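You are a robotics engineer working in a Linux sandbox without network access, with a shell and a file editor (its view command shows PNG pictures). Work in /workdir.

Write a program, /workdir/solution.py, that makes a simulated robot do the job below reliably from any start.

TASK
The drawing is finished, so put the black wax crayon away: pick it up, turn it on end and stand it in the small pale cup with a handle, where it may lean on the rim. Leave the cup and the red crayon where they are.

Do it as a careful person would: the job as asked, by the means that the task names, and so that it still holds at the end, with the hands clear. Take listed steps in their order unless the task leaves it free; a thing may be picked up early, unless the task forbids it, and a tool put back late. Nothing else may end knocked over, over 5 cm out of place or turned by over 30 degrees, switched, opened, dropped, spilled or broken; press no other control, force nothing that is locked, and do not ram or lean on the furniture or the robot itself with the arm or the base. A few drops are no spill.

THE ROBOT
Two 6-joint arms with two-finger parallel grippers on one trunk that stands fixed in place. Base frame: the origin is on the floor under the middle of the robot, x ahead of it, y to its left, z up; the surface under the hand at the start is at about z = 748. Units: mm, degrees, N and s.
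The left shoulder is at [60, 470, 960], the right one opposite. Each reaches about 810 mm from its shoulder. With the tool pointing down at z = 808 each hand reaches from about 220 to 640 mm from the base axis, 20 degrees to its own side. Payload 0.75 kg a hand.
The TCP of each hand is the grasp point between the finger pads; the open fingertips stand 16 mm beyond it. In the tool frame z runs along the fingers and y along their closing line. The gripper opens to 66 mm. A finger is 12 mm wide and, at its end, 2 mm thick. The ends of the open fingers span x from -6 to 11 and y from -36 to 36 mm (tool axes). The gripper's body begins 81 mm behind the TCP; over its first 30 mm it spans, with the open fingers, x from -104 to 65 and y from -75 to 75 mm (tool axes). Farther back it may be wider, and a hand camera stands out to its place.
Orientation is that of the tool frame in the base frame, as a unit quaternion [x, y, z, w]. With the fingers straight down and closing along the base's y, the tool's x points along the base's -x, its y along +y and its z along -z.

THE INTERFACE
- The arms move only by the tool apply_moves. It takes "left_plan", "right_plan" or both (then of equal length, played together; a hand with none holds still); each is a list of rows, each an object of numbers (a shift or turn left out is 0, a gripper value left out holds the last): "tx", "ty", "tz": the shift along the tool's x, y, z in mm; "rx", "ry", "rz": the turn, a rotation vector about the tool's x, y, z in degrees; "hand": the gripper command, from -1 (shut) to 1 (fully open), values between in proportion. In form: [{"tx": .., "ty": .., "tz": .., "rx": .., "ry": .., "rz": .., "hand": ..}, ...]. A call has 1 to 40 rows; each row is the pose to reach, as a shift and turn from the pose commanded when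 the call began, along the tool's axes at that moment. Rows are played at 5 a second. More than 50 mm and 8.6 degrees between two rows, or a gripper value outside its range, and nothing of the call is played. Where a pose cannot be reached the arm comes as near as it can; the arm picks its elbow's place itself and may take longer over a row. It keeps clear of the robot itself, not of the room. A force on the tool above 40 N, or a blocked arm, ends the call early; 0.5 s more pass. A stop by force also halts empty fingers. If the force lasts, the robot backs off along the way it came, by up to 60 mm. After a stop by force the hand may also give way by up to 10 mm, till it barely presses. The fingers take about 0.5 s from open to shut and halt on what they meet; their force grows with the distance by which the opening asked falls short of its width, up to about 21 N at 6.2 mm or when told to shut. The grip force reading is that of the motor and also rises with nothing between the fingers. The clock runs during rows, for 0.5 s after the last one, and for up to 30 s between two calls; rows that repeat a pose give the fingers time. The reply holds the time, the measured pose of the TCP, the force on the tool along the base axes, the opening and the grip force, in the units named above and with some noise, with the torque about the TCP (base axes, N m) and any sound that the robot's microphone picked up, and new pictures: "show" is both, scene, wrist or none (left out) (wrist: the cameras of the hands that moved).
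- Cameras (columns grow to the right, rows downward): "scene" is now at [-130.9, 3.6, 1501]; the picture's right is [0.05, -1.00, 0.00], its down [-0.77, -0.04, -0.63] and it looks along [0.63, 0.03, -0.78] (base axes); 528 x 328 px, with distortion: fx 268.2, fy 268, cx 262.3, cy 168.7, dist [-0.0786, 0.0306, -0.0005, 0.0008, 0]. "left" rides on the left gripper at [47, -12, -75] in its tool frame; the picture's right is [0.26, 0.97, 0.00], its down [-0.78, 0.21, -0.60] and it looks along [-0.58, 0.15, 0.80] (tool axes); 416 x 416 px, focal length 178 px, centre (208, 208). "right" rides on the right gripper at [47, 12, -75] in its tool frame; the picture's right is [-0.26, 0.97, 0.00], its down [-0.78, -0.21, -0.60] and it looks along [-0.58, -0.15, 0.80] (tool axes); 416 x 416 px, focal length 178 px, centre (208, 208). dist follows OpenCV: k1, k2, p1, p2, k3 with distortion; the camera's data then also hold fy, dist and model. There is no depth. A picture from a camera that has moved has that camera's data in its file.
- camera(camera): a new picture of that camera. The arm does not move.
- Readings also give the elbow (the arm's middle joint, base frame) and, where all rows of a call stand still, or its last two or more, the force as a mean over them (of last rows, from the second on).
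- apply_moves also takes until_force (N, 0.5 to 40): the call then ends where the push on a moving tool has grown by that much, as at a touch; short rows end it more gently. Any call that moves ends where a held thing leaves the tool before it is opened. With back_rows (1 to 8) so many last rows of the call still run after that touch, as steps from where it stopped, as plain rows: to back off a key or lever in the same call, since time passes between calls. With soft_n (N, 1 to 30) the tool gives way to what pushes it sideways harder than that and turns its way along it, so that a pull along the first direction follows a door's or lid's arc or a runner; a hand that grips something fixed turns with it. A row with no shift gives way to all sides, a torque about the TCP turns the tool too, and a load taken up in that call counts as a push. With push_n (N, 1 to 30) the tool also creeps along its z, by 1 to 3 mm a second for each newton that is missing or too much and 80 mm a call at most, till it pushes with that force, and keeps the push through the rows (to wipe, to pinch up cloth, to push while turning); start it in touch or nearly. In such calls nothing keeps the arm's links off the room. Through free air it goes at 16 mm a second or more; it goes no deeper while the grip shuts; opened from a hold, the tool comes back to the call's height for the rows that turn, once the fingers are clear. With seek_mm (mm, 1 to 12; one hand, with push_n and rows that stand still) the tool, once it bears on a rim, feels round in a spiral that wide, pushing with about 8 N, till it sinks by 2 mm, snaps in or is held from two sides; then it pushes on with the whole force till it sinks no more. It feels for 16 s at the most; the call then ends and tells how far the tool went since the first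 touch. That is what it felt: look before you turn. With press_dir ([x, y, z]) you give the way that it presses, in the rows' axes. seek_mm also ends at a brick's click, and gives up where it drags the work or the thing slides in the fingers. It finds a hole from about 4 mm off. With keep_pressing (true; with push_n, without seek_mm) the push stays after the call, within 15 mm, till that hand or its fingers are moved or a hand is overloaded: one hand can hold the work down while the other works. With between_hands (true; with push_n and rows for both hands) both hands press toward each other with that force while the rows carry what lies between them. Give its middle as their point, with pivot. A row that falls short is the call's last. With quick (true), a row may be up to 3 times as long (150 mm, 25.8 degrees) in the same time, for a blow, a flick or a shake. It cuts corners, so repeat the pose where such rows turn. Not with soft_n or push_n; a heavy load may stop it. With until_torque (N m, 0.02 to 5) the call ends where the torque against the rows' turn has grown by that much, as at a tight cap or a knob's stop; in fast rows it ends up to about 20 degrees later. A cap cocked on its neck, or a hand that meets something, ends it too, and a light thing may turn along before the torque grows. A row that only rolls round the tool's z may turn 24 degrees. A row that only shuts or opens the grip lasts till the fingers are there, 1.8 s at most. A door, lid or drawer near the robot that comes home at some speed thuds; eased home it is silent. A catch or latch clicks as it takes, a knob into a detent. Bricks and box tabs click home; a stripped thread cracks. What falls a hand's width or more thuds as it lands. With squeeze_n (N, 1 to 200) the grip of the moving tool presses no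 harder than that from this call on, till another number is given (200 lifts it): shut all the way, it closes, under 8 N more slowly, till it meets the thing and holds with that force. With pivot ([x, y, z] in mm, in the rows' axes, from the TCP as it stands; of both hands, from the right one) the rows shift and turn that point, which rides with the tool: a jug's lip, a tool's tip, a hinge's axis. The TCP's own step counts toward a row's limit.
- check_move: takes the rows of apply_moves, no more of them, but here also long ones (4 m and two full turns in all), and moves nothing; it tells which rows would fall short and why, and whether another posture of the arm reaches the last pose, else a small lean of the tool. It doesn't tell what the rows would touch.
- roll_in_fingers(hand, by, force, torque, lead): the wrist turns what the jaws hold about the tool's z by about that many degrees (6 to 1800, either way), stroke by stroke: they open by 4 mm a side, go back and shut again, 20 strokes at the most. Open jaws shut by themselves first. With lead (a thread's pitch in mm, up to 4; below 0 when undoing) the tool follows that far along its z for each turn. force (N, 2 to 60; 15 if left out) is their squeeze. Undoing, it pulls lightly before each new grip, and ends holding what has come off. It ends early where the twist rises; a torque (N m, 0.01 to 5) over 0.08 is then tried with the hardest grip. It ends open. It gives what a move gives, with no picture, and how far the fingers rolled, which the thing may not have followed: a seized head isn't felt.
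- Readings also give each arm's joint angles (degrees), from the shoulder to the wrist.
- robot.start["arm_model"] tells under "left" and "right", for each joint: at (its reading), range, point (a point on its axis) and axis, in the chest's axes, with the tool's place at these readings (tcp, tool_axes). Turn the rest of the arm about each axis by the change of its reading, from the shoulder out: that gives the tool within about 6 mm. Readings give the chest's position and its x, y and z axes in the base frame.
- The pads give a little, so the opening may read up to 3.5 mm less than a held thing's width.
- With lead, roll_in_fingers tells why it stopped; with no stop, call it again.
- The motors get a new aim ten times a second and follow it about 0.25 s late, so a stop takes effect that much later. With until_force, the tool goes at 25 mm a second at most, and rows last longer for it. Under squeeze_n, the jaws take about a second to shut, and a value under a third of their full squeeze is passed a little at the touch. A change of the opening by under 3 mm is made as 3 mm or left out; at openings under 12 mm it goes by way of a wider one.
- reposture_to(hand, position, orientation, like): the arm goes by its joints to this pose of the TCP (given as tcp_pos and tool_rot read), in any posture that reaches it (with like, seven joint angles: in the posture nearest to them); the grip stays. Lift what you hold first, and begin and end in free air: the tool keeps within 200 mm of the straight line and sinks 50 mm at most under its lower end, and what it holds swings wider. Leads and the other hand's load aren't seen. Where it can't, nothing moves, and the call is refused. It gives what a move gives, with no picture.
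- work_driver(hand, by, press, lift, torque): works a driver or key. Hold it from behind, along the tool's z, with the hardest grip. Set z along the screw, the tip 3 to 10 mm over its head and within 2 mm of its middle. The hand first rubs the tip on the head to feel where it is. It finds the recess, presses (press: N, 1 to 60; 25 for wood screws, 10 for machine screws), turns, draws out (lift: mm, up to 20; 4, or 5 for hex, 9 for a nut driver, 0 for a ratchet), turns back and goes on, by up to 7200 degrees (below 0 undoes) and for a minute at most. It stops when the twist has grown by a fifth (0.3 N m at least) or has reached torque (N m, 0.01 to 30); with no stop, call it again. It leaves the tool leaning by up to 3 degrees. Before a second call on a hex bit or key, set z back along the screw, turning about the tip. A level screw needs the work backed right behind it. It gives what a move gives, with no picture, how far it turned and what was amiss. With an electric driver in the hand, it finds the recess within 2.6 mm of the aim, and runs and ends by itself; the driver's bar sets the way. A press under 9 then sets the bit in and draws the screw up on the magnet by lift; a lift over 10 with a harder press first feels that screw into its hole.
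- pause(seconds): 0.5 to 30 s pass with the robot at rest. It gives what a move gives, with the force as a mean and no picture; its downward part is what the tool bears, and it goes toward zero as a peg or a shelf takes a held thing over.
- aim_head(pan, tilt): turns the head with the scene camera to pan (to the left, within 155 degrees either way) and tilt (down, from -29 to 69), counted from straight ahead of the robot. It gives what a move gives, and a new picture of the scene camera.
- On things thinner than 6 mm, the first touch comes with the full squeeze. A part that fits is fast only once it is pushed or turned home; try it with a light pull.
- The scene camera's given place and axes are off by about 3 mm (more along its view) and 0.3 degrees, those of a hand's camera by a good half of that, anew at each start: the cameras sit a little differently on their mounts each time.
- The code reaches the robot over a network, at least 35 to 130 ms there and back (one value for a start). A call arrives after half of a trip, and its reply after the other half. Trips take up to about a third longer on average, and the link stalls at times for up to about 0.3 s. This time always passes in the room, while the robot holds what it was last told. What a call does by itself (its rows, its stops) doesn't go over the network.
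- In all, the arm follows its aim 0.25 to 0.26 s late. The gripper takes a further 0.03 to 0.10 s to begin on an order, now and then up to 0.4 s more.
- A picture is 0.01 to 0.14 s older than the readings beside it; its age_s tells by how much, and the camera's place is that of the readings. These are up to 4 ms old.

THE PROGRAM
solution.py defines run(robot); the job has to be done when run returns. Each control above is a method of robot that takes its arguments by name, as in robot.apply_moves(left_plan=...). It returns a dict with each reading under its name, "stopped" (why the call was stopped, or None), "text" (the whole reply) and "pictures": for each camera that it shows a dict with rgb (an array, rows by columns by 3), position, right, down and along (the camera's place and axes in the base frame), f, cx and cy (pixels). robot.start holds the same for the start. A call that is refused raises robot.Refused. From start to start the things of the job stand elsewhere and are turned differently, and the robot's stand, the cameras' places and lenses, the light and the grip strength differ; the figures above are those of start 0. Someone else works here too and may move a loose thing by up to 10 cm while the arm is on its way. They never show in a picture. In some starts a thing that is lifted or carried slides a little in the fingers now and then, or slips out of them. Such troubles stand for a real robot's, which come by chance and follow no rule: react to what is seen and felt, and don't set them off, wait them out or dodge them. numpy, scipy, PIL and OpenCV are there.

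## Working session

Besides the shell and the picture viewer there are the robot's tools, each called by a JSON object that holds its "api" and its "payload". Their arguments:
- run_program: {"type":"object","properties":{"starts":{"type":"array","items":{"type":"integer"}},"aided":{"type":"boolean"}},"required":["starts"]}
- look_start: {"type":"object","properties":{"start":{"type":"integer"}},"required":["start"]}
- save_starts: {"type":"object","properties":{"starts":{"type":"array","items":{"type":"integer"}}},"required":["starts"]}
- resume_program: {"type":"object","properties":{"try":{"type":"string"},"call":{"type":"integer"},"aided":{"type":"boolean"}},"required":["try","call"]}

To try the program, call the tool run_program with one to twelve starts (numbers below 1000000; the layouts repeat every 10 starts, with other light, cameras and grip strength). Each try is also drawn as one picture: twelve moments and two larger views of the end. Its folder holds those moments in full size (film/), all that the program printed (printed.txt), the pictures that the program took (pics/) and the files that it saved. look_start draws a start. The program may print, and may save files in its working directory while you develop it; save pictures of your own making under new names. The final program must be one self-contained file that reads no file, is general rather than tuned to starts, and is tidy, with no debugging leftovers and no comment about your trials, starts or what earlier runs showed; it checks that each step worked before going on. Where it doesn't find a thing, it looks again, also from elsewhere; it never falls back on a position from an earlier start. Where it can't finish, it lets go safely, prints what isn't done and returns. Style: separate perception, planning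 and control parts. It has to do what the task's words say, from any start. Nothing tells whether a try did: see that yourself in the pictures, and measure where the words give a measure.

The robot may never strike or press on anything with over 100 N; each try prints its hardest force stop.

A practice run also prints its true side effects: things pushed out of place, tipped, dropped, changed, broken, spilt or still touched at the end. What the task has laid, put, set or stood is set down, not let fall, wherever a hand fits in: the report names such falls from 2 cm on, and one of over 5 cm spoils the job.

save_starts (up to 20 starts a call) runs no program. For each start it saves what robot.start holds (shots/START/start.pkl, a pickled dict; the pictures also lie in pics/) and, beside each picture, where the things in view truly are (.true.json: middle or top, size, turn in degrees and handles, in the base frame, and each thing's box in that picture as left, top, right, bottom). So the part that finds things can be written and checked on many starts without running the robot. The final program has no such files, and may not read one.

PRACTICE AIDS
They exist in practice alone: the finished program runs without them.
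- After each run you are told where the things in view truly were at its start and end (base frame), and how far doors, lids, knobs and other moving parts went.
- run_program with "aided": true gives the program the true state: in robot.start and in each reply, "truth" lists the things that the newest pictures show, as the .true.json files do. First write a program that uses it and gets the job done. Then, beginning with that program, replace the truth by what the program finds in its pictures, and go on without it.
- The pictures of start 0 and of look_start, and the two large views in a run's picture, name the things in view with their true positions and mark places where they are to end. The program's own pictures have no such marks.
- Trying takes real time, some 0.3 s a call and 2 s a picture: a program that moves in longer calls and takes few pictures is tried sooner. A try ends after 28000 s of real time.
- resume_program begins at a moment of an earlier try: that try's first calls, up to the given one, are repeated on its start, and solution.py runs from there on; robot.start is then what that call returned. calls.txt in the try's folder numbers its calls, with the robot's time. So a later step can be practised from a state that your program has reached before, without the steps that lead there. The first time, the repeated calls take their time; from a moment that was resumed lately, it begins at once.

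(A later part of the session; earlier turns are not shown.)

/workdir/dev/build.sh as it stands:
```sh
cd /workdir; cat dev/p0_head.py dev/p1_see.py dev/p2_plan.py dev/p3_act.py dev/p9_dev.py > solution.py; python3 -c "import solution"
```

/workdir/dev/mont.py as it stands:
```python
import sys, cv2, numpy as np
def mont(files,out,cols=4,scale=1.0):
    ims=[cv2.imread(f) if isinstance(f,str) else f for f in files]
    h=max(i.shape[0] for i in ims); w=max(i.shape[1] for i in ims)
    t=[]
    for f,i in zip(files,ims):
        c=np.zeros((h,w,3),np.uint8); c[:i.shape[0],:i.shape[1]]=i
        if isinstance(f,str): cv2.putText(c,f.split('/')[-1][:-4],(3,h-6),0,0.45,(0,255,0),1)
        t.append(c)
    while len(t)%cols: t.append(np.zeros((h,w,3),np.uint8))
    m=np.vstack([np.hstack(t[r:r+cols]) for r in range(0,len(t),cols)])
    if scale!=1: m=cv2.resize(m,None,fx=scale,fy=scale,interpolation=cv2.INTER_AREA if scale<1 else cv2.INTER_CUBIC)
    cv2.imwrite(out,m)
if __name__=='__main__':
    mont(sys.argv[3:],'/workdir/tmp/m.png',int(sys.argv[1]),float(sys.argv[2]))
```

```bash
cd /workdir && cat dev/p3_act.py dev/p9_dev.py dev/p8_hooks.py
```

```text
# ------------------------------------------------------------------- control

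ROUNDS = 14                 # of looking at the table and acting on what is seen
ROWS_PER_CALL = 24
HEAD_AIMS = ((0.0, 55.0), (18.0, 42.0), (-18.0, 42.0))      # pan and tilt
WARNINGS = {"out of reach": "a pose was out of reach", "leant on": "the arm has touched something"}


class Setback(Exception):
    """A step didn't work; the job goes on with a new look at the table."""


class Arm:
    """Moves one arm, and knows what it was last told and what it holds."""

    def __init__(self, robot, side):
        self.robot, self.side, self.readings = robot, side, robot.start
        self.kinematics = Kinematics(robot.start["arm_model"][side], np.array(robot.start["chest position"]))
        self.hold = self.hold_as_picked = None
        self.tried = []
        self.aim_where_it_is()

    def read(self, name):
        return self.readings[f"{self.side}_{name}"]

    @property
    def position(self):
        return np.array(self.read("tcp_pos"))

    @property
    def axes(self):
        return Rotation.from_quat(self.read("tool_rot")).as_matrix()

    @property
    def pose(self):
        return replace(self.aim, position=self.position)

    @property
    def has_crayon_between_fingers(self):
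        return 5.0 < self.read("opening") < 14.0

    def in_base(self, points):
        return self.position + points @ self.axes.T

    def aim_where_it_is(self):
        self.aim_axes = self.axes
        heading, fingers = heading_of(self.aim_axes[:, 1]) + 90.0, self.aim_axes[:, 2]
        self.aim = Pose(self.position, heading, np.degrees(np.arctan2(fingers @ level(heading), -fingers[2])))

    def plan_for(self, rows, opening=None):
        shifts = (rows[:, :3] - self.aim.position) @ self.aim_axes
        turns = Rotation.from_matrix(self.aim_axes.T @ tool_axes(rows[:, 3], rows[:, 4])).as_rotvec(degrees=True)
        for last, turn in zip(turns, turns[1:]):
            if last @ turn < -90.0 ** 2:
                turn -= 360.0 * unit(turn)      # goes on past half a turn
        hand = {} if opening is None else {"hand": 2.0 * opening / FULL_OPENING - 1.0}
        return {f"{self.side}_plan": [dict(zip(("tx", "ty", "tz", "rx", "ry", "rz"), row), **hand)
                                      for row in np.c_[shifts, turns].tolist()]}

    def can_follow(self, poses):
        """Whether the robot, too, finds the poses in reach and clear of its body."""
        rows = sample_path([self.aim, *poses], step=80.0, turn=25.0)[1:41]
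        return len(rows) == 0 or "fall short" not in self.robot.check_move(**self.plan_for(rows))["text"]

    def follow(self, poses, opening=None, still_rows=1):
        """Goes through the poses; a stop or the loss of the crayon is a setback."""
        path = sample_path([self.aim, *poses])
        path = np.r_[path[1:], path[-1:].repeat(still_rows, 0)]
        for rows in np.array_split(path, np.ceil(len(path) / ROWS_PER_CALL)):
            self.readings = self.robot.apply_moves(**self.plan_for(rows, opening))
            self.aim = Pose(rows[-1, :3], *rows[-1, 3:])
            self.aim_axes = self.aim.axes
            warnings = (meaning for words, meaning in WARNINGS.items() if words in self.readings["text"])
            trouble = self.readings["stopped"] or next(warnings, None)
            if trouble:
                self.aim_where_it_is()
            if self.hold is not None and not self.has_crayon_between_fingers:
                self.hold, trouble = None, "the crayon has left the fingers"
            if trouble:
                raise Setback(trouble)

    def step_to(self, pose, opening=None):
        """Moves to a pose near by, aiming past it by as much as the soft joints now trail."""
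        heading = self.aim.heading + wrap(pose.heading - self.aim.heading)
        self.follow([Pose(self.aim.position + pose.position - self.position, heading, pose.tilt)], opening)

    def reach(self, pose, tolerance, opening=None, tries=3):
        for _ in range(tries):
            self.step_to(pose, opening)
            if np.linalg.norm(pose.position - self.position) < tolerance:
                break

    def touch_down(self, lowest, easing):
        """Sinks in short steps, to that height at most; True where the hand comes to bear on something.

        The aim is then raised by easing, to take the load off.
        """
        free_forces = []
        for _ in range(30):
            height = self.position[2]
            if height < lowest:
                break
            self.follow([self.aim.shifted(-2.5 * UP)], still_rows=2)
            force = self.read("mean force")[2]
            if force > np.median(free_forces or [14.0]) + 4.0:
                self.follow([self.aim.shifted(easing * UP)])
                return True
            if height - self.position[2] > 1.8:
                free_forces.append(force)
        return False

    def swing_to(self, pose):
        """Goes to a pose by the joints, for when no straight way leads there."""
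        self.readings = self.robot.reposture_to(
            hand=self.side, position=pose.position.tolist(), orientation=Rotation.from_matrix(pose.axes).as_quat().tolist(),
            like=self.robot.start[f"{self.side}_joint angles"])
        self.aim_where_it_is()

    def grip(self):
        self.follow([], 0.0, still_rows=4)
        if not self.has_crayon_between_fingers:
            self.let_go(PICK_OPENING)
            raise Setback("the fingers didn't close on the crayon")
        self.hold = self.hold_as_picked = Hold.as_picked(self.aim.tilt)

    def let_go(self, opening):
        self.hold = None
        self.follow([], opening, still_rows=5)
        if self.read("opening") < opening - 5.0:
            raise Setback("the fingers didn't open")

    def look(self, check_hold=False):
        """A view from the hand's camera, in which the fingers and their load hide what lies behind them."""
        view = View(self.robot.camera(camera=self.side)["pictures"][self.side])
        for hull in finger_hulls(self.read("opening")):
            view.hide(self.in_base(hull))
        if check_hold:
            picked = self.hold_as_picked
            length = free_length(view, self.in_base(picked.pinch), self.axes @ picked.direction)
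            DEBUG['length'] = length
            if length is not None:
                self.hold = picked.as_seen((view.position - self.position) @ self.axes, length)
        if self.hold is not None:
            view.hide(self.in_base(self.hold.outline()), 2)
        return view


class Job:
    """Looks at the table and acts on what it sees, until the crayon stands in the cup."""

    def __init__(self, robot):
        self.robot = robot
        self.arms = {side: Arm(robot, side) for side in ("left", "right")}
        self.layout = Layout(None, None, [])
        self.not_found_at = []
        self.crayon_seen_in_cup = False

    @property
    def holder(self):
        return next((arm for arm in self.arms.values() if arm.hold is not None), None)

    def planner(self, arm):
        return Planner(arm.kinematics, self.layout, arm.tried)

    def run(self):
        for _ in range(ROUNDS):
            try:
                if self.look_and_act():
                    break
            except (Setback, self.robot.Refused) as setback:
                print(f"Looking again: {setback}.")
        else:
            self.stop_safely()
        print("The black crayon stands in the cup." if self.crayon_seen_in_cup else
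              "Not done: the black crayon doesn't stand in the cup.")

    def look_and_act(self):
        """One round; True where it finds the job done."""
        self.park_arms()
        self.survey()
        if self.crayon_seen_in_cup and self.layout.crayon is None:
            return True
        if self.layout.cup is None:
            self.scout("cup")
        if self.holder is None:
            if self.layout.crayon is None and self.look_into_cup():
                return True
            if self.layout.crayon is None:
                self.scout("crayon")
            self.fetch()
        if self.holder is not None:
            self.deliver(self.holder)
        return False

    def stop_safely(self):
        if self.holder is not None:
            with suppress(Setback, self.robot.Refused):
                self.park(self.holder)
                self.lay_down(self.holder)
        with suppress(Setback, self.robot.Refused):
            self.park_arms()

    # Travelling

    def travel(self, arm, goal, opening=None, onward=()):
        """Takes the arm to the goal, if there is a way there and on through the onward poses."""
        route = self.planner(arm).route(arm.aim, goal, opening or arm.read("opening"), arm.hold)
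        if route is None or not arm.can_follow(route + [replace(pose, heading=route[-1].heading) for pose in onward]):
            return False
        arm.follow(route, opening)
        return True

    def park(self, arm):
        goal = park_pose(arm.kinematics.shoulder)
        if arm.aim.is_like(goal):
            return
        clear = TRAVEL_HEIGHTS[0] + (0.0 if arm.hold is None else 55.0 * (arm.aim.tilt < 0.0))
        with suppress(Setback):
            if arm.position[2] < clear - 15.0:
                arm.follow([arm.aim.raised_to(clear + 10.0)])
        if not self.travel(arm, goal):
            with suppress(Setback):
                arm.follow([arm.aim.shifted(0.25 * (goal.position - arm.position)).raised_to(TRAVEL_HEIGHTS[-1])])
            arm.swing_to(goal)

    def park_arms(self):
        for arm in self.arms.values():
            self.park(arm)

    # Finding the things

    def is_trusted(self, place):
        """False where a hand's camera has twice failed to confirm what was seen from afar."""
        return sum(np.linalg.norm(place - other) < 20.0 for other in self.not_found_at) < 2

    def take_in(self, view, from_hand=False):
        """Fills the gaps in the layout from a view of the table."""
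        black, red = crayons_from_afar(view)
        self.layout.others = self.layout.others or red
        self.layout.crayon = self.layout.crayon or next((one for one in black if self.is_trusted(one.centre)), None)
        if self.layout.cup is None:
            cups = (cup for cup in find_cups(view) if self.is_trusted(cup.rim))
            self.layout.cup = next((cup for cup in cups if not from_hand or track_cup(view, cup, 25.0)), None)

    def survey(self):
        """Finds the things anew with the head's camera, turning it while one of them is missing."""
        earlier, self.layout = self.layout, Layout(None, None, [])
        for pan, tilt in HEAD_AIMS:
            self.take_in(View(self.robot.aim_head(pan=pan, tilt=tilt)["pictures"]["scene"]))
            if self.layout.cup and (self.layout.crayon or self.holder or self.crayon_seen_in_cup):
                break
        self.layout.others = self.layout.others or earlier.others

    def scout(self, missing):
        """Looks over the table with the free hands until the missing thing is found."""
        for arm in self.arms.values():
            for pose in scouting_poses(arm.kinematics.shoulder) if arm.hold is None else ():
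                if getattr(self.layout, missing) is None and self.travel(arm, pose, FULL_OPENING):
                    self.take_in(arm.look(), from_hand=True)
            self.park(arm)
        if getattr(self.layout, missing) is None:
            self.not_found_at.clear()
            raise Setback(f"the {missing} wasn't found")

    def look_into_cup(self):
        """Whether the crayon is seen to stand in the cup."""
        options = ranked((cost, arm, pose) for arm in self.arms.values()
                         for cost, pose in self.planner(arm).insertions(Hold.as_picked(28.0)))
        for _, arm, pose in options:
            arm.tried.append(pose)
            if self.travel(arm, insertion_stages(self.layout.cup, pose)[0], FULL_OPENING):
                view = arm.look()
                self.crayon_seen_in_cup = stands_in_cup(view, self.confirm_cup(view))
                self.park(arm)
                break
        return self.crayon_seen_in_cup

    def confirm_cup(self, view):
        """The cup as a hand's camera sees it near where the layout has it."""
        cup = track_cup(view, self.layout.cup, 45.0)
        if cup is None:
            self.not_found_at.append(self.layout.cup.rim)
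            raise Setback("the cup isn't where it was seen")
        return cup

    @staticmethod
    def follow_cup(view, cup, reach):
        cup = track_cup(view, cup, reach)
        if cup is None:
            raise Setback("the cup was lost from sight")
        return cup

    # Picking up

    def fetch(self):
        """Picks the crayon up, or, where the hand has no room for that, rakes it into the open."""
        planners = {side: self.planner(arm) for side, arm in self.arms.items()}
        for _, side, pose, stroke in ways_to_fetch(planners, self.layout.crayon):
            arm = self.arms[side]
            arm.tried.append(pose)
            if self.travel(arm, look_pose(pose), FULL_OPENING, [pose]):
                self.come_down(arm, pose)
                return self.rake(arm, stroke) if stroke else self.pick_up(arm)
        raise Setback("no hand can get at the crayon")

    def come_down(self, arm, pose):
        """Sets the fingertips on the table at the pose, steering by the crayon as the hand sees it."""
        crayon = self.layout.crayon
        for distance, angle, height in ((45.0, 15.0, 48.0), (22.0, 6.0, 27.0), (12.0, 5.0, 11.0)):
            seen = crayon_close_by(arm.look())
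            if seen is None or not seen.is_near(crayon, distance, angle):
                self.not_found_at.append(self.layout.crayon.centre)
                raise Setback("the crayon isn't where it was seen")
            self.crayon_seen_in_cup = False
            pose, crayon = pose.following(crayon, seen), seen
            arm.reach(pose.shifted(height * UP), 7.0, PICK_OPENING)
        if not arm.touch_down(pose.position[2] - 12.0, easing=2.5) or arm.position[2] > pose.position[2] + 7.0:
            raise Setback("the fingers didn't meet the table beside the crayon")

    @staticmethod
    def rake(arm, stroke):
        start = arm.pose.shifted(1.5 * UP)
        for drawn in np.linspace(0.0, stroke, int(stroke / 8.0) + 1)[1:]:
            arm.step_to(start.shifted(drawn * level(start.heading)))
        arm.follow([arm.aim.shifted(30.0 * UP - 5.0 * level(start.heading))])

    @staticmethod
    def pick_up(arm):
        arm.grip()
        arm.follow([look_pose(arm.pose).shifted(10.0 * UP)])
        arm.look(check_hold=True)

    # Setting down

    def deliver(self, arm):
        """Stands the held crayon in the cup, or lays it down where this arm can't do that."""
        for _, pose in self.planner(arm).insertions(arm.hold):
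            first, *onward = insertion_stages(self.layout.cup, pose)
            arm.tried.append(pose)
            if self.travel(arm, first, onward=[*onward, pose]):
                return self.stand_in_cup(arm, self.steer_into_cup(arm, pose.heading, pose.tilt))
        self.lay_down(arm)

    def steer_into_cup(self, arm, heading, tilt):
        """Brings the crayon's end into the cup stage by stage, steering by the rim; returns the cup as last seen."""
        pitch = arm.hold.pitch
        cup = self.confirm_cup(arm.look(check_hold=True))
        for stage, reach in enumerate((25.0, 15.0, 12.0, 12.0), 1):
            for _ in range(3):
                if abs(arm.hold.pitch - pitch) > 14.0:
                    raise Setback("the crayon has turned in the fingers")
                goal = insertion_stages(cup, insertion_pose(cup, arm.hold, heading, tilt))[stage]
                arm.reach(goal, 6.0, tries=3 if stage < 4 else 1)
                earlier, cup = cup, self.follow_cup(arm.look(check_hold=stage == 1), cup, reach)
                if np.linalg.norm(cup.rim - earlier.rim) < 0.4 * reach:
                    break
            else:
                raise Setback("the cup doesn't stand still")
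        return cup

    def stand_in_cup(self, arm, cup):
        """Sets the crayon on the cup's floor, the fingers staying over the rim, and lets go."""
        arm.touch_down(cup.rim[2] + 9.0 - (arm.axes @ arm.hold.pinch)[2], easing=8.0)
        arm.let_go(RELEASE_OPENING)
        for pose in retreat_poses(arm.pose):
            arm.reach(pose, 10.0)
        view = arm.look()
        self.crayon_seen_in_cup = stands_in_cup(view, self.follow_cup(view, cup, 20.0))

    def lay_down(self, arm):
        for _, pose in self.planner(arm).layings(arm.hold):
            if self.travel(arm, look_pose(pose), onward=[pose]):
                arm.reach(pose.shifted(35.0 * UP), 10.0)
                arm.touch_down(pose.position[2] - 35.0, easing=5.0)
                return arm.let_go(PICK_OPENING)
        raise Setback("there is no room to lay the crayon down")


def run(robot):
    Job(robot).run()


import pickle, inspect
np.set_printoptions(precision=1, suppress=True, linewidth=220)
_run = run
class Spy:
    def __init__(s, robot):
        s.robot, s.start, s.Refused = robot, robot.start, robot.Refused
        s.log = [dict(call='start', tag='start', rep=dict(robot.start))]
        s.txt = open('trace.txt', 'w')
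    def note(s, *a): print(*a, file=s.txt, flush=True)
    def flush(s):
        if DEBUG: s.note('    dbg', {k: (np.round(np.array(v[:3], float) * 100) if isinstance(v, tuple) else v) for k, v in DEBUG.items()}); DEBUG.clear()
    def __getattr__(s, name):
        def call(**kw):
            s.flush()
            fr = inspect.currentframe().f_back; names = []; loc = {}
            while fr is not None and fr.f_code.co_name != 'run':
                names.append(fr.f_code.co_name)
                for k, v in fr.f_locals.items():
                    if k in ('stage', 'height', 'cup', 'crayon') and fr.f_code.co_name in ('stand_in_cup', 'steer_into_cup', 'come_down'): loc.setdefault(k, v)
                    if isinstance(v, Arm): loc.setdefault('arm', v)
                fr = fr.f_back
            tag = '<'.join(n for n in names if n not in ('follow', 'step_to', 'look_and_act', 'park_arms', '<genexpr>'))
            rep = getattr(s.robot, name)(**kw)
            arm = loc.get('arm'); side = arm and arm.side
            e = dict(call=name, tag=tag, side=side, rep=dict(rep), stage=loc.get('stage'), height=loc.get('height'))
            if arm: e.update(aim=arm.aim.as_row(), hold=arm.hold and (arm.hold.pinch, arm.hold.end), arm_readings={k: v for k, v in arm.readings.items() if k != 'pictures'})
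            if loc.get('cup') is not None: e['cup'] = (loc['cup'].rim, loc['cup'].axis)
            s.log.append(e)
            line = [len(s.log) - 1, name, tag, side, rep.get('time_s')]
            if name == 'apply_moves':
                line += [len(kw[side + '_plan']), np.array(rep[side + '_tcp_pos']), 'F', np.array(rep[side + '_wrist_force']), 'o', rep[side + '_opening']]
                line += [l for l in rep['text'].split('\n') if not l.startswith(('time_s', 'left', 'right', 'chest', 'head')) or 'reach' in l]
            if name == 'check_move': line.append(rep['text'][:200])
            if name in ('camera', 'aim_head'):
                if loc.get('cup') is not None: line += ['cup', loc['cup'].rim]
                if loc.get('crayon') is not None: line += ['cr', loc['crayon'].centre, round(loc['crayon'].heading)]
                line += [(t.get('centre', t.get('top')), t['yaw'], t.get('tilt')) for t in rep.get('truth') or [] if t['name'] == 'wax crayon' and t['yaw'] != -170 or 'top' in t]
            s.note(*line)
            return rep
        return call
def run(robot):
    spy = Spy(robot)
    try: _run(spy)
    finally:
        spy.flush(); pickle.dump(spy.log, open('log.pkl', 'wb'))


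KEYS = {43: ('lay', [338.8, 103.1, 972.5, 319.6, -151.8, 1057.5, -140.0, 18.6, 1492.6]), 44: ('drop_travel', [353.9, 18.6, 1013.1, 351.3, -406.7, 1048.5, -142.9, -9.5, 1487.7]), 45: ('drop_cup', [358.2, 322.5, 962.9, 352.4, -32.4, 976.2, -133.5, 29.6, 1505.6]), 46: ('swing', [267.0, 113.7, 1069.8, 333.1, -119.4, 988.6, -139.6, -19.4, 1493.3]), 47: ('wrongcup', [340.1, 99.4, 1031.9, 403.1, -211.8, 993.3, -141.9, 16.7, 1490.1]), 48: ('turn', [381.3, 402.6, 1021.3, 352.9, -22.5, 972.0, -148.2, 13.6, 1483.6]), 49: ('drop_lift', [399.4, 292.4, 994.3, 341.4, -92.3, 997.7, -130.2, -10.4, 1502.9]), 51: ('drop_cup1', [280.4, 76.0, 1046.7, 369.0, -196.1, 990.8, -142.7, -35.1, 1497.0]), 52: ('lay', [295.2, 381.6, 1034.7, 405.6, -576.3, 968.7, -153.6, 35.8, 1487.3]), 54: ('swing_hold', [288.8, -16.2, 938.8, 389.5, -417.0, 1046.1, -135.9, 16.7, 1496.7]), 59: ('drop_travel', [364.7, 204.5, 984.0, 348.9, -56.5, 971.3, -139.7, -10.7, 1491.1]), 61: ('turn', [336.8, 110.7, 1044.4, 345.3, -235.9, 1063.1, -130.4, -7.2, 1502.0])}
_plain = run
def run(robot):
    st = robot.start
    me = np.r_[st['left_tcp_pos'], st['right_tcp_pos'], st['pictures']['scene']['position']]
    mode = min(KEYS.values(), key=lambda mk: np.linalg.norm(me - mk[1]))[0]
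    print('HOOK', mode)
    fired = []
    def once():
        if fired: return False
        fired.append(1); return True
    def slip(arm):
        arm.readings = arm.robot.apply_moves(**{arm.side + '_plan': [{'hand': -0.4}] * 3})
        arm.readings = arm.robot.apply_moves(**{arm.side + '_plan': [{'hand': -1.0}] * 3})
    class J(Job):
        def deliver(s, arm):
            if mode == 'lay' and once(): return s.lay_down(arm)
            if mode == 'wrongcup' and once(): s.layout.cup = replace(s.layout.cup, rim=s.layout.cup.rim + (45, -60, 0))
            if mode == 'drop_lift' and once(): slip(arm)
            if mode == 'swing_hold' and once():
                s.block = True; raise Setback('hook')
            return super().deliver(arm)
        def steer_into_cup(s, arm, heading, tilt):
            if mode == 'drop_travel' and once(): slip(arm)
            return super().steer_into_cup(arm, heading, tilt)
        def follow_cup(s, view, cup, reach):
            if (mode == 'drop_cup' and reach == 15.0 or mode == 'drop_cup1' and reach == 25.0) and once(): slip(s.holder)
            return Job.follow_cup(view, cup, reach)
        def stand_in_cup(s, arm, cup):
            super().stand_in_cup(arm, cup)
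            if mode == 'swing' and once(): s.block = True
        def travel(s, arm, goal, opening=None, onward=()):
            if getattr(s, 'block', False):
                s.block = False; return False
            return super().travel(arm, goal, opening, onward)
        def pick_up(s, arm):
            if mode == 'turn' and once():
                arm.grip()
                arm.follow([replace(arm.aim.shifted(6 * UP), tilt=arm.aim.tilt - 24)], still_rows=2)
                arm.follow([look_pose(replace(arm.pose, tilt=arm.aim.tilt + 24)).shifted(10.0 * UP)])
                return arm.look(check_hold=True)
            return Job.pick_up(arm)
    J(robot).run()
```

```bash
cd /workdir && sh dev/build.sh && wc -l solution.py
```

```text
1237 solution.py
```

{"api": "run_program", "payload": {"starts": [62,82,72,100,101,103,104,105,106,107,108,109], "aided": true}}

```text
start 62: the program ran to its end; ended at 76 s after 53 calls; force stops 0; side effects: none; picture: runs/020_start62/film.png
truly, at the start (base frame, mm): wax crayon middle [457.0, 60.0, 753.0], turned -11.0 degrees; espresso cup top [387.0, 352.0, 755.0], turned -103.0 degrees; espresso cup middle [383.0, 335.0, 777.0], turned -103.0 degrees; wax crayon middle [340.0, -78.0, 753.0], turned -170.0 degrees
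truly, at the end (base frame, mm): wax crayon middle [391.0, 342.0, 793.0], turned -138.0 degrees; espresso cup top [386.0, 353.0, 755.0], turned -103.0 degrees; espresso cup middle [382.0, 336.0, 777.0], turned -103.0 degrees; wax crayon middle [340.0, -78.0, 753.0], turned -170.0 degrees
The black crayon stands in the cup.

start 82: the program ran to its end; ended at 83 s after 54 calls; force stops 0; side effects: none; picture: runs/020_start82/film.png
truly, at the start (base frame, mm): wax crayon middle [457.0, 59.0, 753.0], turned -11.0 degrees; espresso cup top [387.0, 352.0, 755.0], turned -103.0 degrees; espresso cup middle [383.0, 335.0, 777.0], turned -103.0 degrees
truly, at the end (base frame, mm): wax crayon middle [387.0, 336.0, 796.0], turned -179.0 degrees; espresso cup top [387.0, 352.0, 755.0], turned -103.0 degrees; espresso cup middle [383.0, 335.0, 777.0], turned -103.0 degrees; wax crayon middle [340.0, -78.0, 753.0], turned -170.0 degrees
The black crayon stands in the cup.

start 72: the program ran to its end; ended at 105 s after 68 calls; force stops 0; side effects: none; picture: runs/020_start72/film.png
truly, at the start (base frame, mm): wax crayon middle [457.0, 59.0, 753.0], turned -11.0 degrees; espresso cup top [387.0, 352.0, 755.0], turned -103.0 degrees; wax crayon middle [340.0, -78.0, 753.0], turned -170.0 degrees; espresso cup middle [383.0, 335.0, 777.0], turned -103.0 degrees; cut glass vase middle [770.0, -55.0, 866.0], turned 90.0 degrees
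truly, at the end (base frame, mm): wax crayon middle [384.0, 346.0, 797.0], turned -48.0 degrees; espresso cup top [387.0, 352.0, 755.0], turned -103.0 degrees; espresso cup middle [383.0, 335.0, 777.0], turned -103.0 degrees; wax crayon middle [340.0, -78.0, 753.0], turned -170.0 degrees
Looking again: the crayon isn't where it was seen.
The black crayon stands in the cup.

start 100: the program ran to its end; ended at 80 s after 58 calls; force stops 0; side effects: none; picture: runs/020_start100/film.png
truly, at the start (base frame, mm): wax crayon middle [301.0, -27.0, 753.0], turned 77.0 degrees; espresso cup top [415.0, 116.0, 755.0], turned 92.0 degrees; espresso cup middle [414.0, 133.0, 777.0], turned 92.0 degrees; wax crayon middle [340.0, -318.0, 753.0], turned -170.0 degrees
truly, at the end (base frame, mm): wax crayon middle [422.0, 126.0, 793.0], turned 136.0 degrees; espresso cup top [415.0, 116.0, 755.0], turned 92.0 degrees; wax crayon middle [340.0, -318.0, 753.0], turned -170.0 degrees; espresso cup middle [414.0, 133.0, 777.0], turned 92.0 degrees
The black crayon stands in the cup.

start 101: the program ran to its end; ended at 82 s after 56 calls; force stops 0; side effects: none; picture: runs/020_start101/film.png
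truly, at the start (base frame, mm): wax crayon middle [376.0, -103.0, 753.0], turned 47.0 degrees; espresso cup top [248.0, 45.0, 755.0], turned -120.0 degrees; espresso cup middle [239.0, 30.0, 777.0], turned -120.0 degrees; wax crayon middle [343.0, -301.0, 753.0], turned -170.0 degrees
truly, at the end (base frame, mm): wax crayon middle [241.0, 59.0, 795.0], turned -145.0 degrees; wax crayon middle [343.0, -301.0, 753.0], turned -170.0 degrees
The black crayon stands in the cup.

start 103: the program ran to its end; ended at 92 s after 68 calls; force stops 0; side effects: none; picture: runs/020_start103/film.png
truly, at the start (base frame, mm): wax crayon middle [307.0, -81.0, 753.0], turned -111.0 degrees; espresso cup top [458.0, -12.0, 755.0], turned -63.0 degrees; wax crayon middle [471.0, -251.0, 753.0], turned -170.0 degrees; espresso cup middle [466.0, -27.0, 777.0], turned -63.0 degrees; cut glass vase middle [770.0, -55.0, 866.0], turned 90.0 degrees
truly, at the end (base frame, mm): wax crayon middle [473.0, -18.0, 795.0], turned -133.0 degrees; espresso cup top [458.0, -12.0, 755.0], turned -62.0 degrees; wax crayon middle [471.0, -251.0, 753.0], turned -170.0 degrees
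Looking again: the crayon isn't where it was seen.
The black crayon stands in the cup.

start 104: the program ran to its end; ended at 102 s after 76 calls; force stops 0; side effects: none; picture: runs/020_start104/film.png
truly, at the start (base frame, mm): wax crayon middle [330.0, -246.0, 753.0], turned -69.0 degrees; espresso cup top [277.0, 10.0, 755.0], turned -150.0 degrees; espresso cup middle [262.0, 1.0, 777.0], turned -150.0 degrees; wax crayon middle [340.0, -328.0, 753.0], turned -170.0 degrees; cut glass vase middle [770.0, -55.0, 866.0], turned 90.0 degrees
truly, at the end (base frame, mm): wax crayon middle [273.0, 27.0, 797.0], turned 8.0 degrees; espresso cup top [277.0, 10.0, 755.0], turned -150.0 degrees; wax crayon middle [340.0, -328.0, 753.0], turned -170.0 degrees
Looking again: the crayon isn't where it was seen.
The black crayon stands in the cup.

start 105: the program ran to its end; ended at 75 s after 54 calls; force stops 0; side effects: none; picture: runs/020_start105/film.png
truly, at the start (base frame, mm): wax crayon middle [270.0, 131.0, 753.0], turned 34.0 degrees; espresso cup top [376.0, 91.0, 755.0], turned 24.0 degrees; espresso cup middle [392.0, 98.0, 777.0], turned 24.0 degrees; wax crayon middle [340.0, -92.0, 753.0], turned -170.0 degrees; mixed bouquet middle [771.0, -40.0, 1038.0], turned 90.0 degrees
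truly, at the end (base frame, mm): wax crayon middle [376.0, 88.0, 788.0], turned -30.0 degrees; espresso cup top [376.0, 91.0, 755.0], turned 24.0 degrees; espresso cup middle [392.0, 98.0, 777.0], turned 24.0 degrees; wax crayon middle [340.0, -92.0, 753.0], turned -170.0 degrees
The black crayon stands in the cup.

start 106: the program ran to its end; ended at 90 s after 62 calls; force stops 0; side effects: none; picture: runs/020_start106/film.png
truly, at the start (base frame, mm): wax crayon middle [269.0, -49.0, 753.0], turned 60.0 degrees; espresso cup top [403.0, 84.0, 755.0], turned 22.0 degrees; wax crayon middle [390.0, -165.0, 753.0], turned -170.0 degrees; espresso cup middle [419.0, 91.0, 777.0], turned 22.0 degrees
truly, at the end (base frame, mm): wax crayon middle [399.0, 101.0, 796.0], turned -46.0 degrees; espresso cup top [403.0, 84.0, 755.0], turned 22.0 degrees; wax crayon middle [390.0, -165.0, 753.0], turned -170.0 degrees; espresso cup middle [419.0, 91.0, 777.0], turned 22.0 degrees
Looking again: the crayon isn't where it was seen.
The black crayon stands in the cup.

start 107: the program ran to its end; ended at 87 s after 61 calls; force stops 0; side effects: none; picture: runs/020_start107/film.png
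truly, at the start (base frame, mm): wax crayon middle [384.0, -207.0, 753.0], turned 124.0 degrees; espresso cup top [286.0, 110.0, 755.0], turned 147.0 degrees; wax crayon middle [340.0, -293.0, 753.0], turned -170.0 degrees; espresso cup middle [271.0, 120.0, 777.0], turned 147.0 degrees; mixed bouquet middle [771.0, 10.0, 1038.0], turned 90.0 degrees
truly, at the end (base frame, mm): wax crayon middle [282.0, 127.0, 795.0], turned -167.0 degrees; espresso cup top [286.0, 110.0, 755.0], turned 147.0 degrees; wax crayon middle [340.0, -293.0, 753.0], turned -170.0 degrees; espresso cup middle [271.0, 120.0, 777.0], turned 147.0 degrees
Looking again: no hand can get at the crayon.
Looking again: the crayon isn't where it was seen.
The black crayon stands in the cup.

start 108: the program ran to its end; ended at 93 s after 63 calls; force stops 0; side effects: none; picture: runs/020_start108/film.png
truly, at the start (base frame, mm): wax crayon middle [375.0, 50.0, 753.0], turned -135.0 degrees; espresso cup top [356.0, 210.0, 755.0], turned -19.0 degrees; espresso cup middle [373.0, 204.0, 777.0], turned -19.0 degrees; wax crayon middle [340.0, -52.0, 753.0], turned -170.0 degrees
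truly, at the end (base frame, mm): wax crayon middle [355.0, 194.0, 795.0], turned 9.0 degrees; espresso cup middle [373.0, 204.0, 777.0], turned -19.0 degrees
The black crayon stands in the cup.

start 109: the program ran to its end; ended at 93 s after 65 calls; force stops 0; side effects: none; picture: runs/020_start109/film.png
truly, at the start (base frame, mm): wax crayon middle [306.0, -13.0, 753.0], turned -14.0 degrees; espresso cup top [328.0, 117.0, 755.0], turned -92.0 degrees; espresso cup middle [327.0, 100.0, 777.0], turned -92.0 degrees; wax crayon middle [309.0, -301.0, 753.0], turned -170.0 degrees
truly, at the end (base frame, mm): wax crayon middle [335.0, 123.0, 797.0], turned 111.0 degrees; espresso cup top [328.0, 117.0, 755.0], turned -92.0 degrees; wax crayon middle [309.0, -301.0, 753.0], turned -170.0 degrees; espresso cup middle [327.0, 100.0, 777.0], turned -92.0 degrees
Looking again: the crayon isn't where it was seen.
The black crayon stands in the cup.
```

```bash
cd /workdir && grep -lE "leant|blocked|stopped|Stopped" runs/020_*/trace.txt; cut -c1-260 runs/020_start107/trace.txt | head -40
```

```text
1 check_move can_follow<travel<park left None every row is in reach
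2 apply_moves travel<park left 3.9 14 [321.9 432.1 997.9] F [13.8 -3.6  4.6] o 65.9
3 check_move can_follow<travel<park right None every row is in reach
4 apply_moves travel<park right 6.6 9 [ 322.8 -429.5  997.5] F [12.5  3.   0. ] o 65.9
5 aim_head survey None 8.0 ([384.0, -207.0, 753.0], 124.0, 0) ([286.0, 110.0, 755.0], 147.0, None)
    dbg {'find_cup': array([48., 28.]), 'handle': array([12.,  4.])}
6 check_move can_follow<travel<fetch right None every row is in reach
7 apply_moves travel<fetch right 14.3 15 [ 427.  -178.6  860.8] F [-16.6 -14.1   0.4] o 65.9
8 camera look<come_down<fetch right None cr [ 381.  -206.7  753.5] -147 ([384.0, -207.0, 753.0], 124.0, 0) ([286.0, 110.0, 755.0], 147.0, None)
9 apply_moves reach<come_down<fetch right 15.7 3 [ 407.2 -187.2  807.8] F [5.6 2.4 3.8] o 40.0
10 camera look<come_down<fetch right None cr [ 383.3 -201.7  747.1] 31 ([384.0, -207.0, 753.0], 124.0, 0) ([286.0, 110.0, 755.0], 147.0, None)
11 apply_moves reach<come_down<fetch right 16.9 2 [ 406.5 -187.5  789.7] F [2.7 2.2 5.2] o 40.0
12 camera look<come_down<fetch right None cr [ 383.2 -203.4  749.3] 30 ([384.0, -207.0, 753.0], 124.0, 0) ([286.0, 110.0, 755.0], 147.0, None)
13 apply_moves reach<come_down<fetch right 18.0 2 [ 406.2 -189.2  772.9] F [2.7 1.7 6. ] o 40.0
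14 apply_moves touch_down<come_down<fetch right 19.2 3 [ 405.7 -189.5  768.6] F [2.6 1.4 5.5] o 40.0
15 apply_moves touch_down<come_down<fetch right 20.4 3 [ 405.6 -190.3  766.4] F [-2.  -2.6  5.5] o 40.0
16 apply_moves touch_down<come_down<fetch right 21.6 3 [ 405.5 -190.4  764.2] F [-0.9  0.6  5.3] o 40.0
17 apply_moves touch_down<come_down<fetch right 22.8 3 [ 405.  -190.8  763. ] F [-7.3 -6.4  8.5] o 39.9
18 apply_moves touch_down<come_down<fetch right 24.0 3 [ 405.1 -190.8  762.9] F [-9.2 -7.8 11.9] o 39.9
19 apply_moves touch_down<come_down<fetch right 25.1 2 [ 405.2 -190.8  762.9] F [-2.7 -2.7 10.2] o 39.9
20 apply_moves grip<pick_up<fetch right 26.6 4 [ 405.1 -190.1  762.8] F [-1.9 -0.2  7.2] o 9.7
21 apply_moves pick_up<fetch right 28.2 5 [ 423.7 -178.8  847.4] F [-0.1  0.4 -9. ] o 9.7
22 camera look<pick_up<fetch right None ([402.0, -196.0, 839.0], 124.0, 2) ([286.0, 110.0, 755.0], 147.0, None)
    dbg {'length': np.float64(69.5)}
23 check_move can_follow<travel<deliver right None every row is in reach
24 apply_moves travel<deliver right 33.3 19 [332.2  41.8 903. ] F [-10.3 -10.1   4.6] o 9.7
25 camera look<steer_into_cup<deliver right None ([327.0, 51.0, 875.0], -167.0, 83) ([286.0, 110.0, 755.0], 147.0, None)
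    dbg {'length': np.float64(68.5), 'track': array([93., 59., 49.])}
26 apply_moves reach<steer_into_cup<deliver right 36.7 3 [298.5  79.  896.4] F [ -8.1 -12.    4. ] o 9.7
27 camera look<steer_into_cup<deliver right None cup [290.5 112.8 806.6] ([293.0, 88.0, 869.0], -167.0, 83) ([286.0, 110.0, 755.0], 147.0, None)
    dbg {'length': np.float64(68.5), 'track': array([70., 61., 51.])}
28 apply_moves reach<steer_into_cup<deliver right 39.9 3 [292.1 110.8 888.1] F [ -7.4 -14.5   4.1] o 9.7
29 camera look<steer_into_cup<deliver right None cup [290.2 107.9 807.2] ([287.0, 120.0, 860.0], -167.0, 83) ([286.0, 110.0, 755.0], 147.0, None)
    dbg {'track': array([42., 65., 58.])}
30 apply_moves reach<steer_into_cup<deliver right 42.5 2 [289.6 113.7 861.6] F [-3.7 -9.8  5.4] o 9.7
31 camera look<steer_into_cup<deliver right None cup [288.1 107.7 807.7] ([284.0, 123.0, 835.0], -167.0, 83) ([286.0, 110.0, 755.0], 147.0, None)
    dbg {'track': array([82., 62., 49.])}
32 apply_moves reach<steer_into_cup<deliver right 44.7 2 [289.9 112.7 846.4] F [0.1 2.4 4.8] o 9.7
33 camera look<steer_into_cup<deliver right None cup [289.7 106.8 807.2] ([284.0, 123.0, 819.0], -167.0, 84) ([286.0, 110.0, 755.0], 147.0, None)
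    dbg {'track': array([81., 63., 50.])}
```

View /workdir/runs/020_start105/film.png

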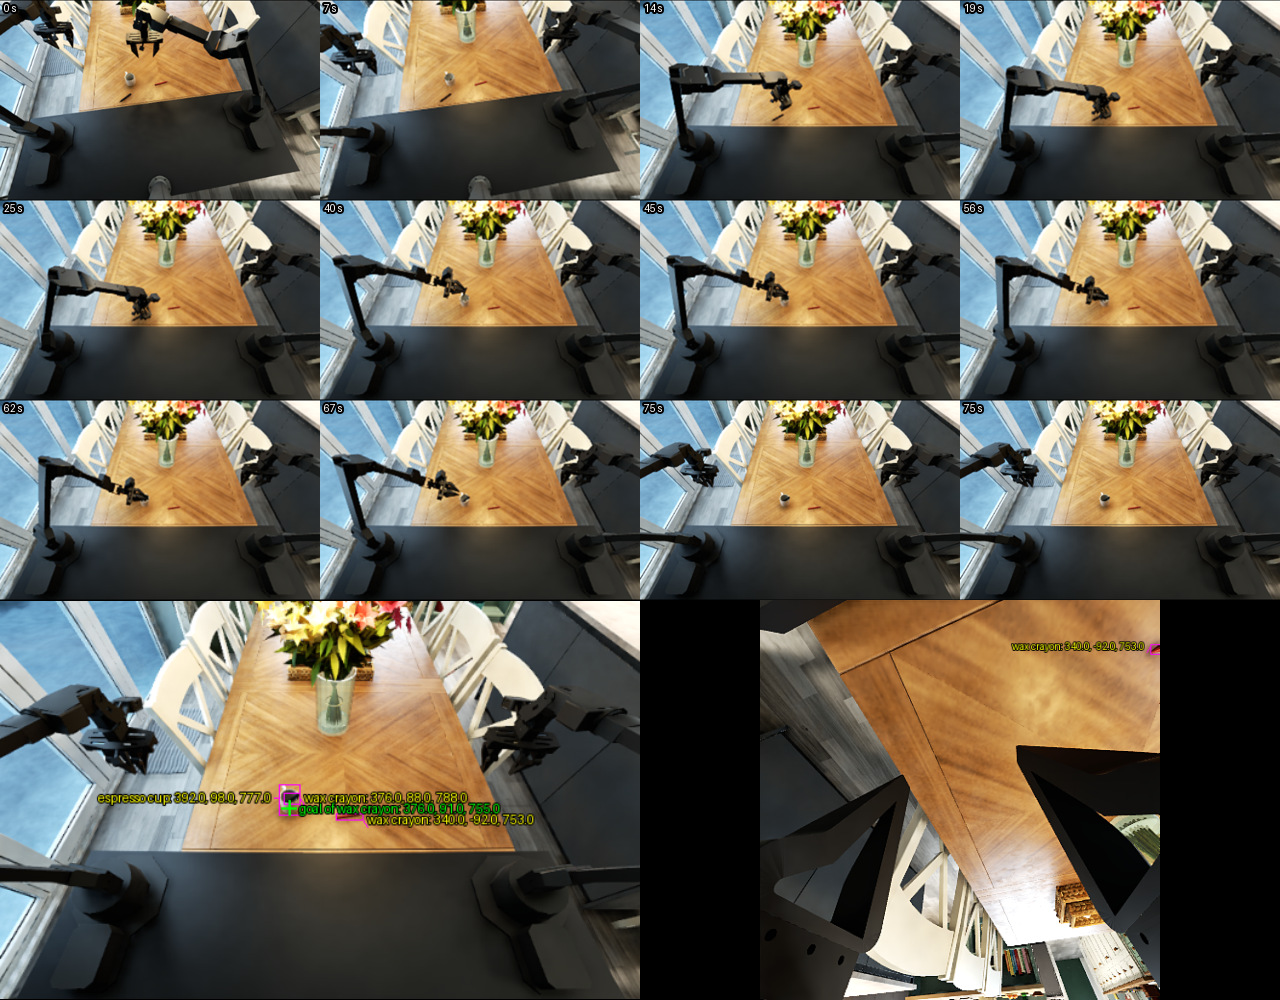

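```bash
cd /workdir && cut -c1-260 runs/020_start107/trace.txt | tail -n +41; ls runs/020_start107/pics
```

```text
34 apply_moves touch_down<stand_in_cup<deliver right 47.2 3 [289.7 112.  842. ] F [-1.2 -0.8  6. ] o 9.7
35 apply_moves touch_down<stand_in_cup<deliver right 48.5 3 [289.6 111.6 838.3] F [-2.3 -4.2  5.9] o 9.7
36 apply_moves touch_down<stand_in_cup<deliver right 49.7 3 [289.5 111.3 835.3] F [-5.1 -6.1  6.6] o 9.7
37 apply_moves touch_down<stand_in_cup<deliver right 50.9 3 [289.9 111.5 833.9] F [-2.3 -2.8  5.9] o 9.7
38 apply_moves touch_down<stand_in_cup<deliver right 52.0 3 [289.8 111.4 831.2] F [-2.6 -3.7  5.4] o 9.7
39 apply_moves touch_down<stand_in_cup<deliver right 53.2 3 [289.5 110.9 828. ] F [-2.8 -3.8  5.3] o 9.7
40 apply_moves touch_down<stand_in_cup<deliver right 54.4 3 [289.3 110.5 823.9] F [-6.2 -7.9  6.4] o 9.7
41 apply_moves touch_down<stand_in_cup<deliver right 55.6 3 [289.6 110.6 823. ] F [-5.6 -7.7  7.8] o 9.7
42 apply_moves touch_down<stand_in_cup<deliver right 56.7 3 [289.8 111.  822.9] F [ -7.5 -11.2   9.6] o 9.7
43 apply_moves touch_down<stand_in_cup<deliver right 57.9 3 [289.8 111.3 823. ] F [-4.8 -7.1 10.5] o 9.7
44 apply_moves touch_down<stand_in_cup<deliver right 59.1 3 [290.2 112.4 822.5] F [-5.6 -8.3 11.4] o 9.7
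45 apply_moves touch_down<stand_in_cup<deliver right 60.1 2 [289.9 112.4 822.6] F [-1.6 -0.6  3. ] o 9.7
46 apply_moves let_go<stand_in_cup<deliver right 61.9 5 [289.5 111.7 821.7] F [2.3 2.9 2.3] o 21.6
47 apply_moves reach<stand_in_cup<deliver right 62.9 2 [286.8 107.8 823.9] F [  9.3  13.9 -10.6] o 21.6
48 apply_moves reach<stand_in_cup<deliver right 63.8 2 [287.5 109.5 840.8] F [ 0.1  0.  -9.1] o 21.6
49 apply_moves reach<stand_in_cup<deliver right 65.0 3 [298.3  78.3 880.5] F [ 7.2 14.8 -9.1] o 21.6
50 camera look<stand_in_cup<deliver right None cup [290.5 107.  805.6] ([282.0, 127.0, 795.0], -167.0, 76) ([286.0, 110.0, 755.0], 147.0, None)
    dbg {'track': array([100.,  59.,  49.]), 'in_cup': np.float32(0.8527206)}
51 check_move can_follow<travel<park right None every row is in reach
52 apply_moves travel<park right 71.5 18 [ 309.4 -158.7  937.2] F [10.8 13.6 -0.3] o 21.6
53 apply_moves travel<park right 75.5 17 [ 321.9 -432.3  997.8] F [10.9  2.6 -2.3] o 21.6
54 aim_head survey None 76.6 ([282.0, 127.0, 795.0], -167.0, 76) ([286.0, 110.0, 755.0], 147.0, None)
    dbg {'find_cup': array([48., 29.]), 'handle': array([8., 8.])}
55 aim_head survey None 78.7 ([282.0, 127.0, 795.0], -167.0, 76) ([286.0, 110.0, 755.0], 147.0, None)
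    dbg {'find_cup': array([48., 29.]), 'handle': array([9., 7.])}
56 check_move can_follow<travel<fetch right None every row is in reach
57 apply_moves travel<fetch right 83.4 8 [ 331.1 -534.1  853.3] F [-13.8   3.6   1.1] o 65.9
58 camera look<come_down<fetch right None cr [ 266.2 -536.8  753.5] -180 ([282.0, 127.0, 795.0], -167.0, 76) ([286.0, 110.0, 755.0], 147.0, None)
59 check_move can_follow<travel<park right None every row is in reach
60 apply_moves travel<park right 86.2 8 [ 318.2 -434.8  993.7] F [ 3.8 -0.9 -7.5] o 65.9
61 aim_head survey None 87.2 ([282.0, 127.0, 795.0], -167.0, 76) ([286.0, 110.0, 755.0], 147.0, None)
    dbg {'find_cup': array([48., 29.]), 'handle': array([18.,  3.])}
000_left.json
000_left.png
000_right.json
000_right.png
000_scene.json
000_scene.png
006_scene.json
006_scene.png
010_right.json
010_right.png
012_right.json
012_right.png
014_right.json
014_right.png
026_right.json
026_right.png
030_right.json
030_right.png
032_right.json
032_right.png
035_right.json
035_right.png
037_right.json
037_right.png
039_right.json
039_right.png
060_right.json
060_right.png
065_scene.json
065_scene.png
066_scene.json
066_scene.png
069_right.json
069_right.png
073_scene.json
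073_scene.png
```

```bash
cd /workdir && python3 - <<'E'
from PIL import Image
a=Image.open('runs/020_start107/pics/065_scene.png').convert('RGB'); b=Image.open('runs/020_start107/pics/069_right.png').convert('RGB')
W=Image.new('RGB',(528*2+416+20,656+10),'white')
W.paste(a.resize((1056,656),Image.LANCZOS),(0,0)); W.paste(b,(1066,0)); W.save('tmp/v107.png')
E
```

```text
(no output)
```

View /workdir/tmp/v107.png

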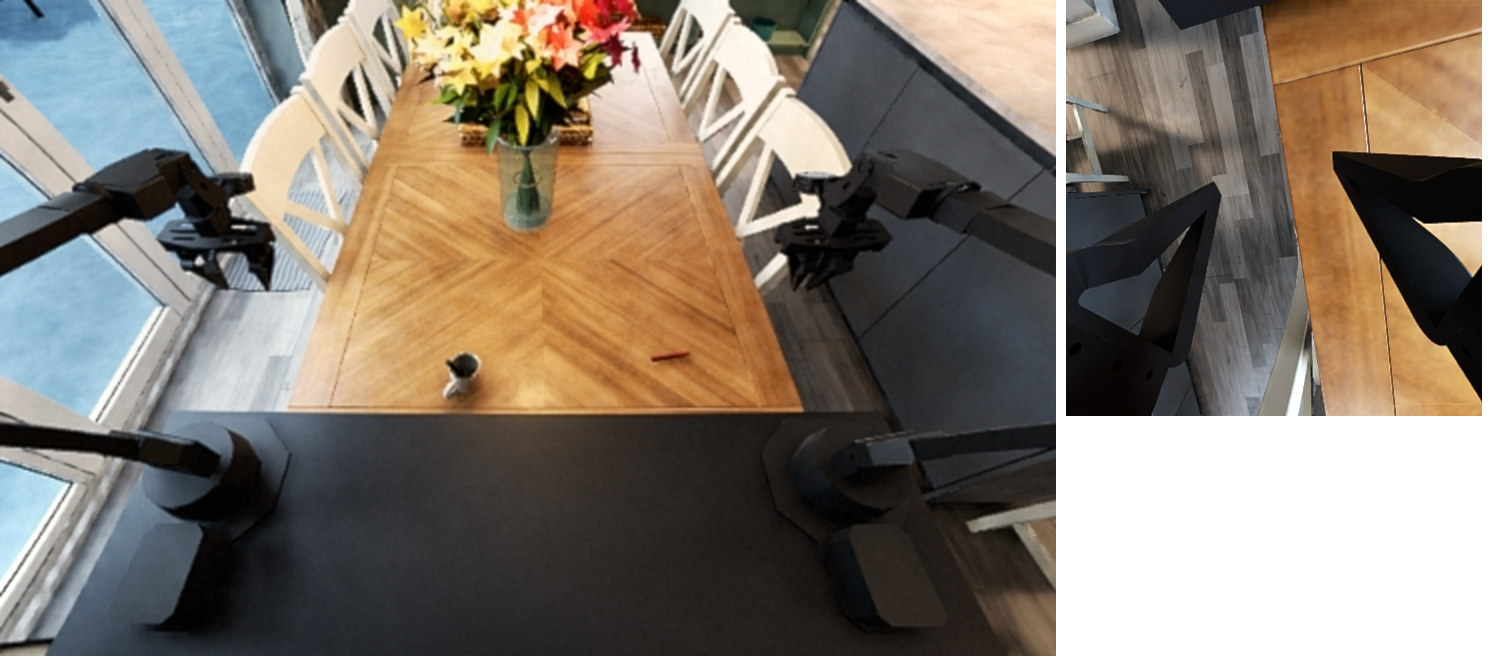

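```bash
cd /workdir && cat dev/t_log.py; cat dev/t_survey.py; cat dev/t_data.py; ls runs | sed 's/_.*//' | sort | uniq -c | tail -22
```

```text
import sys,time,pickle,glob; sys.path.insert(0,'dev')
from mont import mont
np.set_printoptions(precision=1,suppress=True,linewidth=200)
class _U(pickle.Unpickler):
    def find_class(s,m,n):
        try: return super().find_class(m,n)
        except Exception: return globals()[n]
def entries(pattern):
    for d in sorted(glob.glob(pattern),key=lambda s:(s.split('_')[0],int(s.split('start')[-1]))):
        try: log=_U(open(d+'/log.pkl','rb')).load()
        except Exception as x: continue
        for i,e in enumerate(log):
            if 'call' in e: yield d.split('/')[-1].replace('_start','/')+':%d'%i,e
def hview(e):
    s=e['side']; r=e['arm_readings']; v=View(e['rep']['pictures'][s]); P=np.array(r[s+'_tcp_pos']); R=Rotation.from_quat(r[s+'_tool_rot']).as_matrix()
    for h in finger_hulls(r[s+'_opening']): v.hide(P+h@R.T)
    return v,P,R
def draw(v,n=''):
    im=(v.rgb[:,:,::-1]*255).astype(np.uint8).copy()
    cs,_=cv2.findContours(v.hidden.astype(np.uint8),cv2.RETR_LIST,cv2.CHAIN_APPROX_NONE); cv2.drawContours(im,cs,-1,(255,255,0),1)
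    cv2.putText(im,n,(5,im.shape[0]-6),0,0.5,(0,255,255),1)
    return im
def black(e):
    T=[t for t in e['rep'].get('truth') or [] if t['name']=='wax crayon' and not (t['yaw']==-170 and t['tilt']==0)]
    return T[0] if T else None
def truecup(e):
    T=[t for t in e['rep'].get('truth') or [] if 'top' in t]
    return T[0] if T else None
cnt=0;S=[]
for n,e in entries(sys.argv[1]):
    if e['call']=='aim_head':
        v=View(e['rep']['pictures']['scene']); b,r=crayons_from_afar(v); cups=find_cups(v); t=black(e); tc=truecup(e); cnt+=1
        lying=t is not None and t['centre'][2]<760
        okb=(len(b)==1 and np.linalg.norm(b[0].centre-t['centre'])<16) if lying else not b
        okc=cups and tc and np.linalg.norm(cups[0].rim[:2]-tc['top'][:2])<16
        S.append(DEBUG['find_cup'])
        if not(okb and okc and len(r)==1): print(n,'black',t and t['centre'],[c.centre for c in b],'red',len(r),'cup',tc and tc['top'],[c.rim for c in cups])
S=np.array(S)*100; print(cnt,np.sort(S[:,0])[:8],np.sort(S[:,1])[-8:])
import json
D=[]; seen=set()
for n,e in entries('runs/0*'):
    st=int(n.split('/')[1].split(':')[0])
    if e['call']=='aim_head' and truecup(e) is not None:
        key=(st,black(e) is not None and black(e)['centre'][2]>760,round(e['rep']['head pan, tilt'][0]/9))
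        if key in seen: continue
        seen.add(key); D.append(dict(n=n,kind='aim' if key[2]==0 else 'side',pic=e['rep']['pictures']['scene'],cup=truecup(e)['top'][:2],yaw=truecup(e)['yaw'],filled=key[1]))
    if e['call']=='camera' and 'scout' in e['tag'] and (st,'s',tuple(np.round(e['aim']))) not in seen:
        seen.add((st,'s',tuple(np.round(e['aim'])))); v,P,R=hview(e)
        T=json.load(open(f'shots/{st%10}/pics/000_scene.true.json'))['things']; top=[t for t in T if 'top' in t][0]
        D.append(dict(n=n,kind='scout',pic=e['rep']['pictures'][e['side']],hidden=v.hidden,cup=top['top'][:2],yaw=top['yaw'],filled=False))
for s in sorted(int(x.split('/')[1]) for x in glob.glob('shots/*')):
    d=pickle.load(open(f'shots/{s}/start.pkl','rb'))
    T=json.load(open(f'shots/{s%10}/pics/000_scene.true.json'))['things']; top=[t for t in T if 'top' in t][0]
    D.append(dict(n='s%d'%s,kind='start',pic=d['pictures']['scene'],cup=top['top'][:2],yaw=top['yaw'],filled=False))
pickle.dump(D,open('tmp/cups.pkl','wb'))
import collections; print(collections.Counter((d['kind'],d['filled']) for d in D))
ims=[]
for d in [d for d in D if d['kind']=='aim' and not d['filled']]:
    v=View(d['pic']); u=v.project(np.r_[d['cup'],790.]).astype(int)+30; im=cv2.copyMakeBorder(np.asarray(d['pic']['rgb'])[:,:,::-1],30,30,30,30,0)
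    im=cv2.resize(im[u[1]-20:u[1]+20,u[0]-20:u[0]+20],None,fx=3,fy=3,interpolation=cv2.INTER_CUBIC); cv2.putText(im,d['n'].split(':')[0].split('/')[-1],(2,116),0,0.4,(255,0,0),1); ims.append(im)
mont(ims,'tmp/m.png',12,1)
      1 002
      3 003
     12 004
      1 005
      1 006
      1 009
     12 010
     12 011
     12 012
     12 013
      1 014
      1 015
      1 016
     12 017
     12 019
     12 020
```

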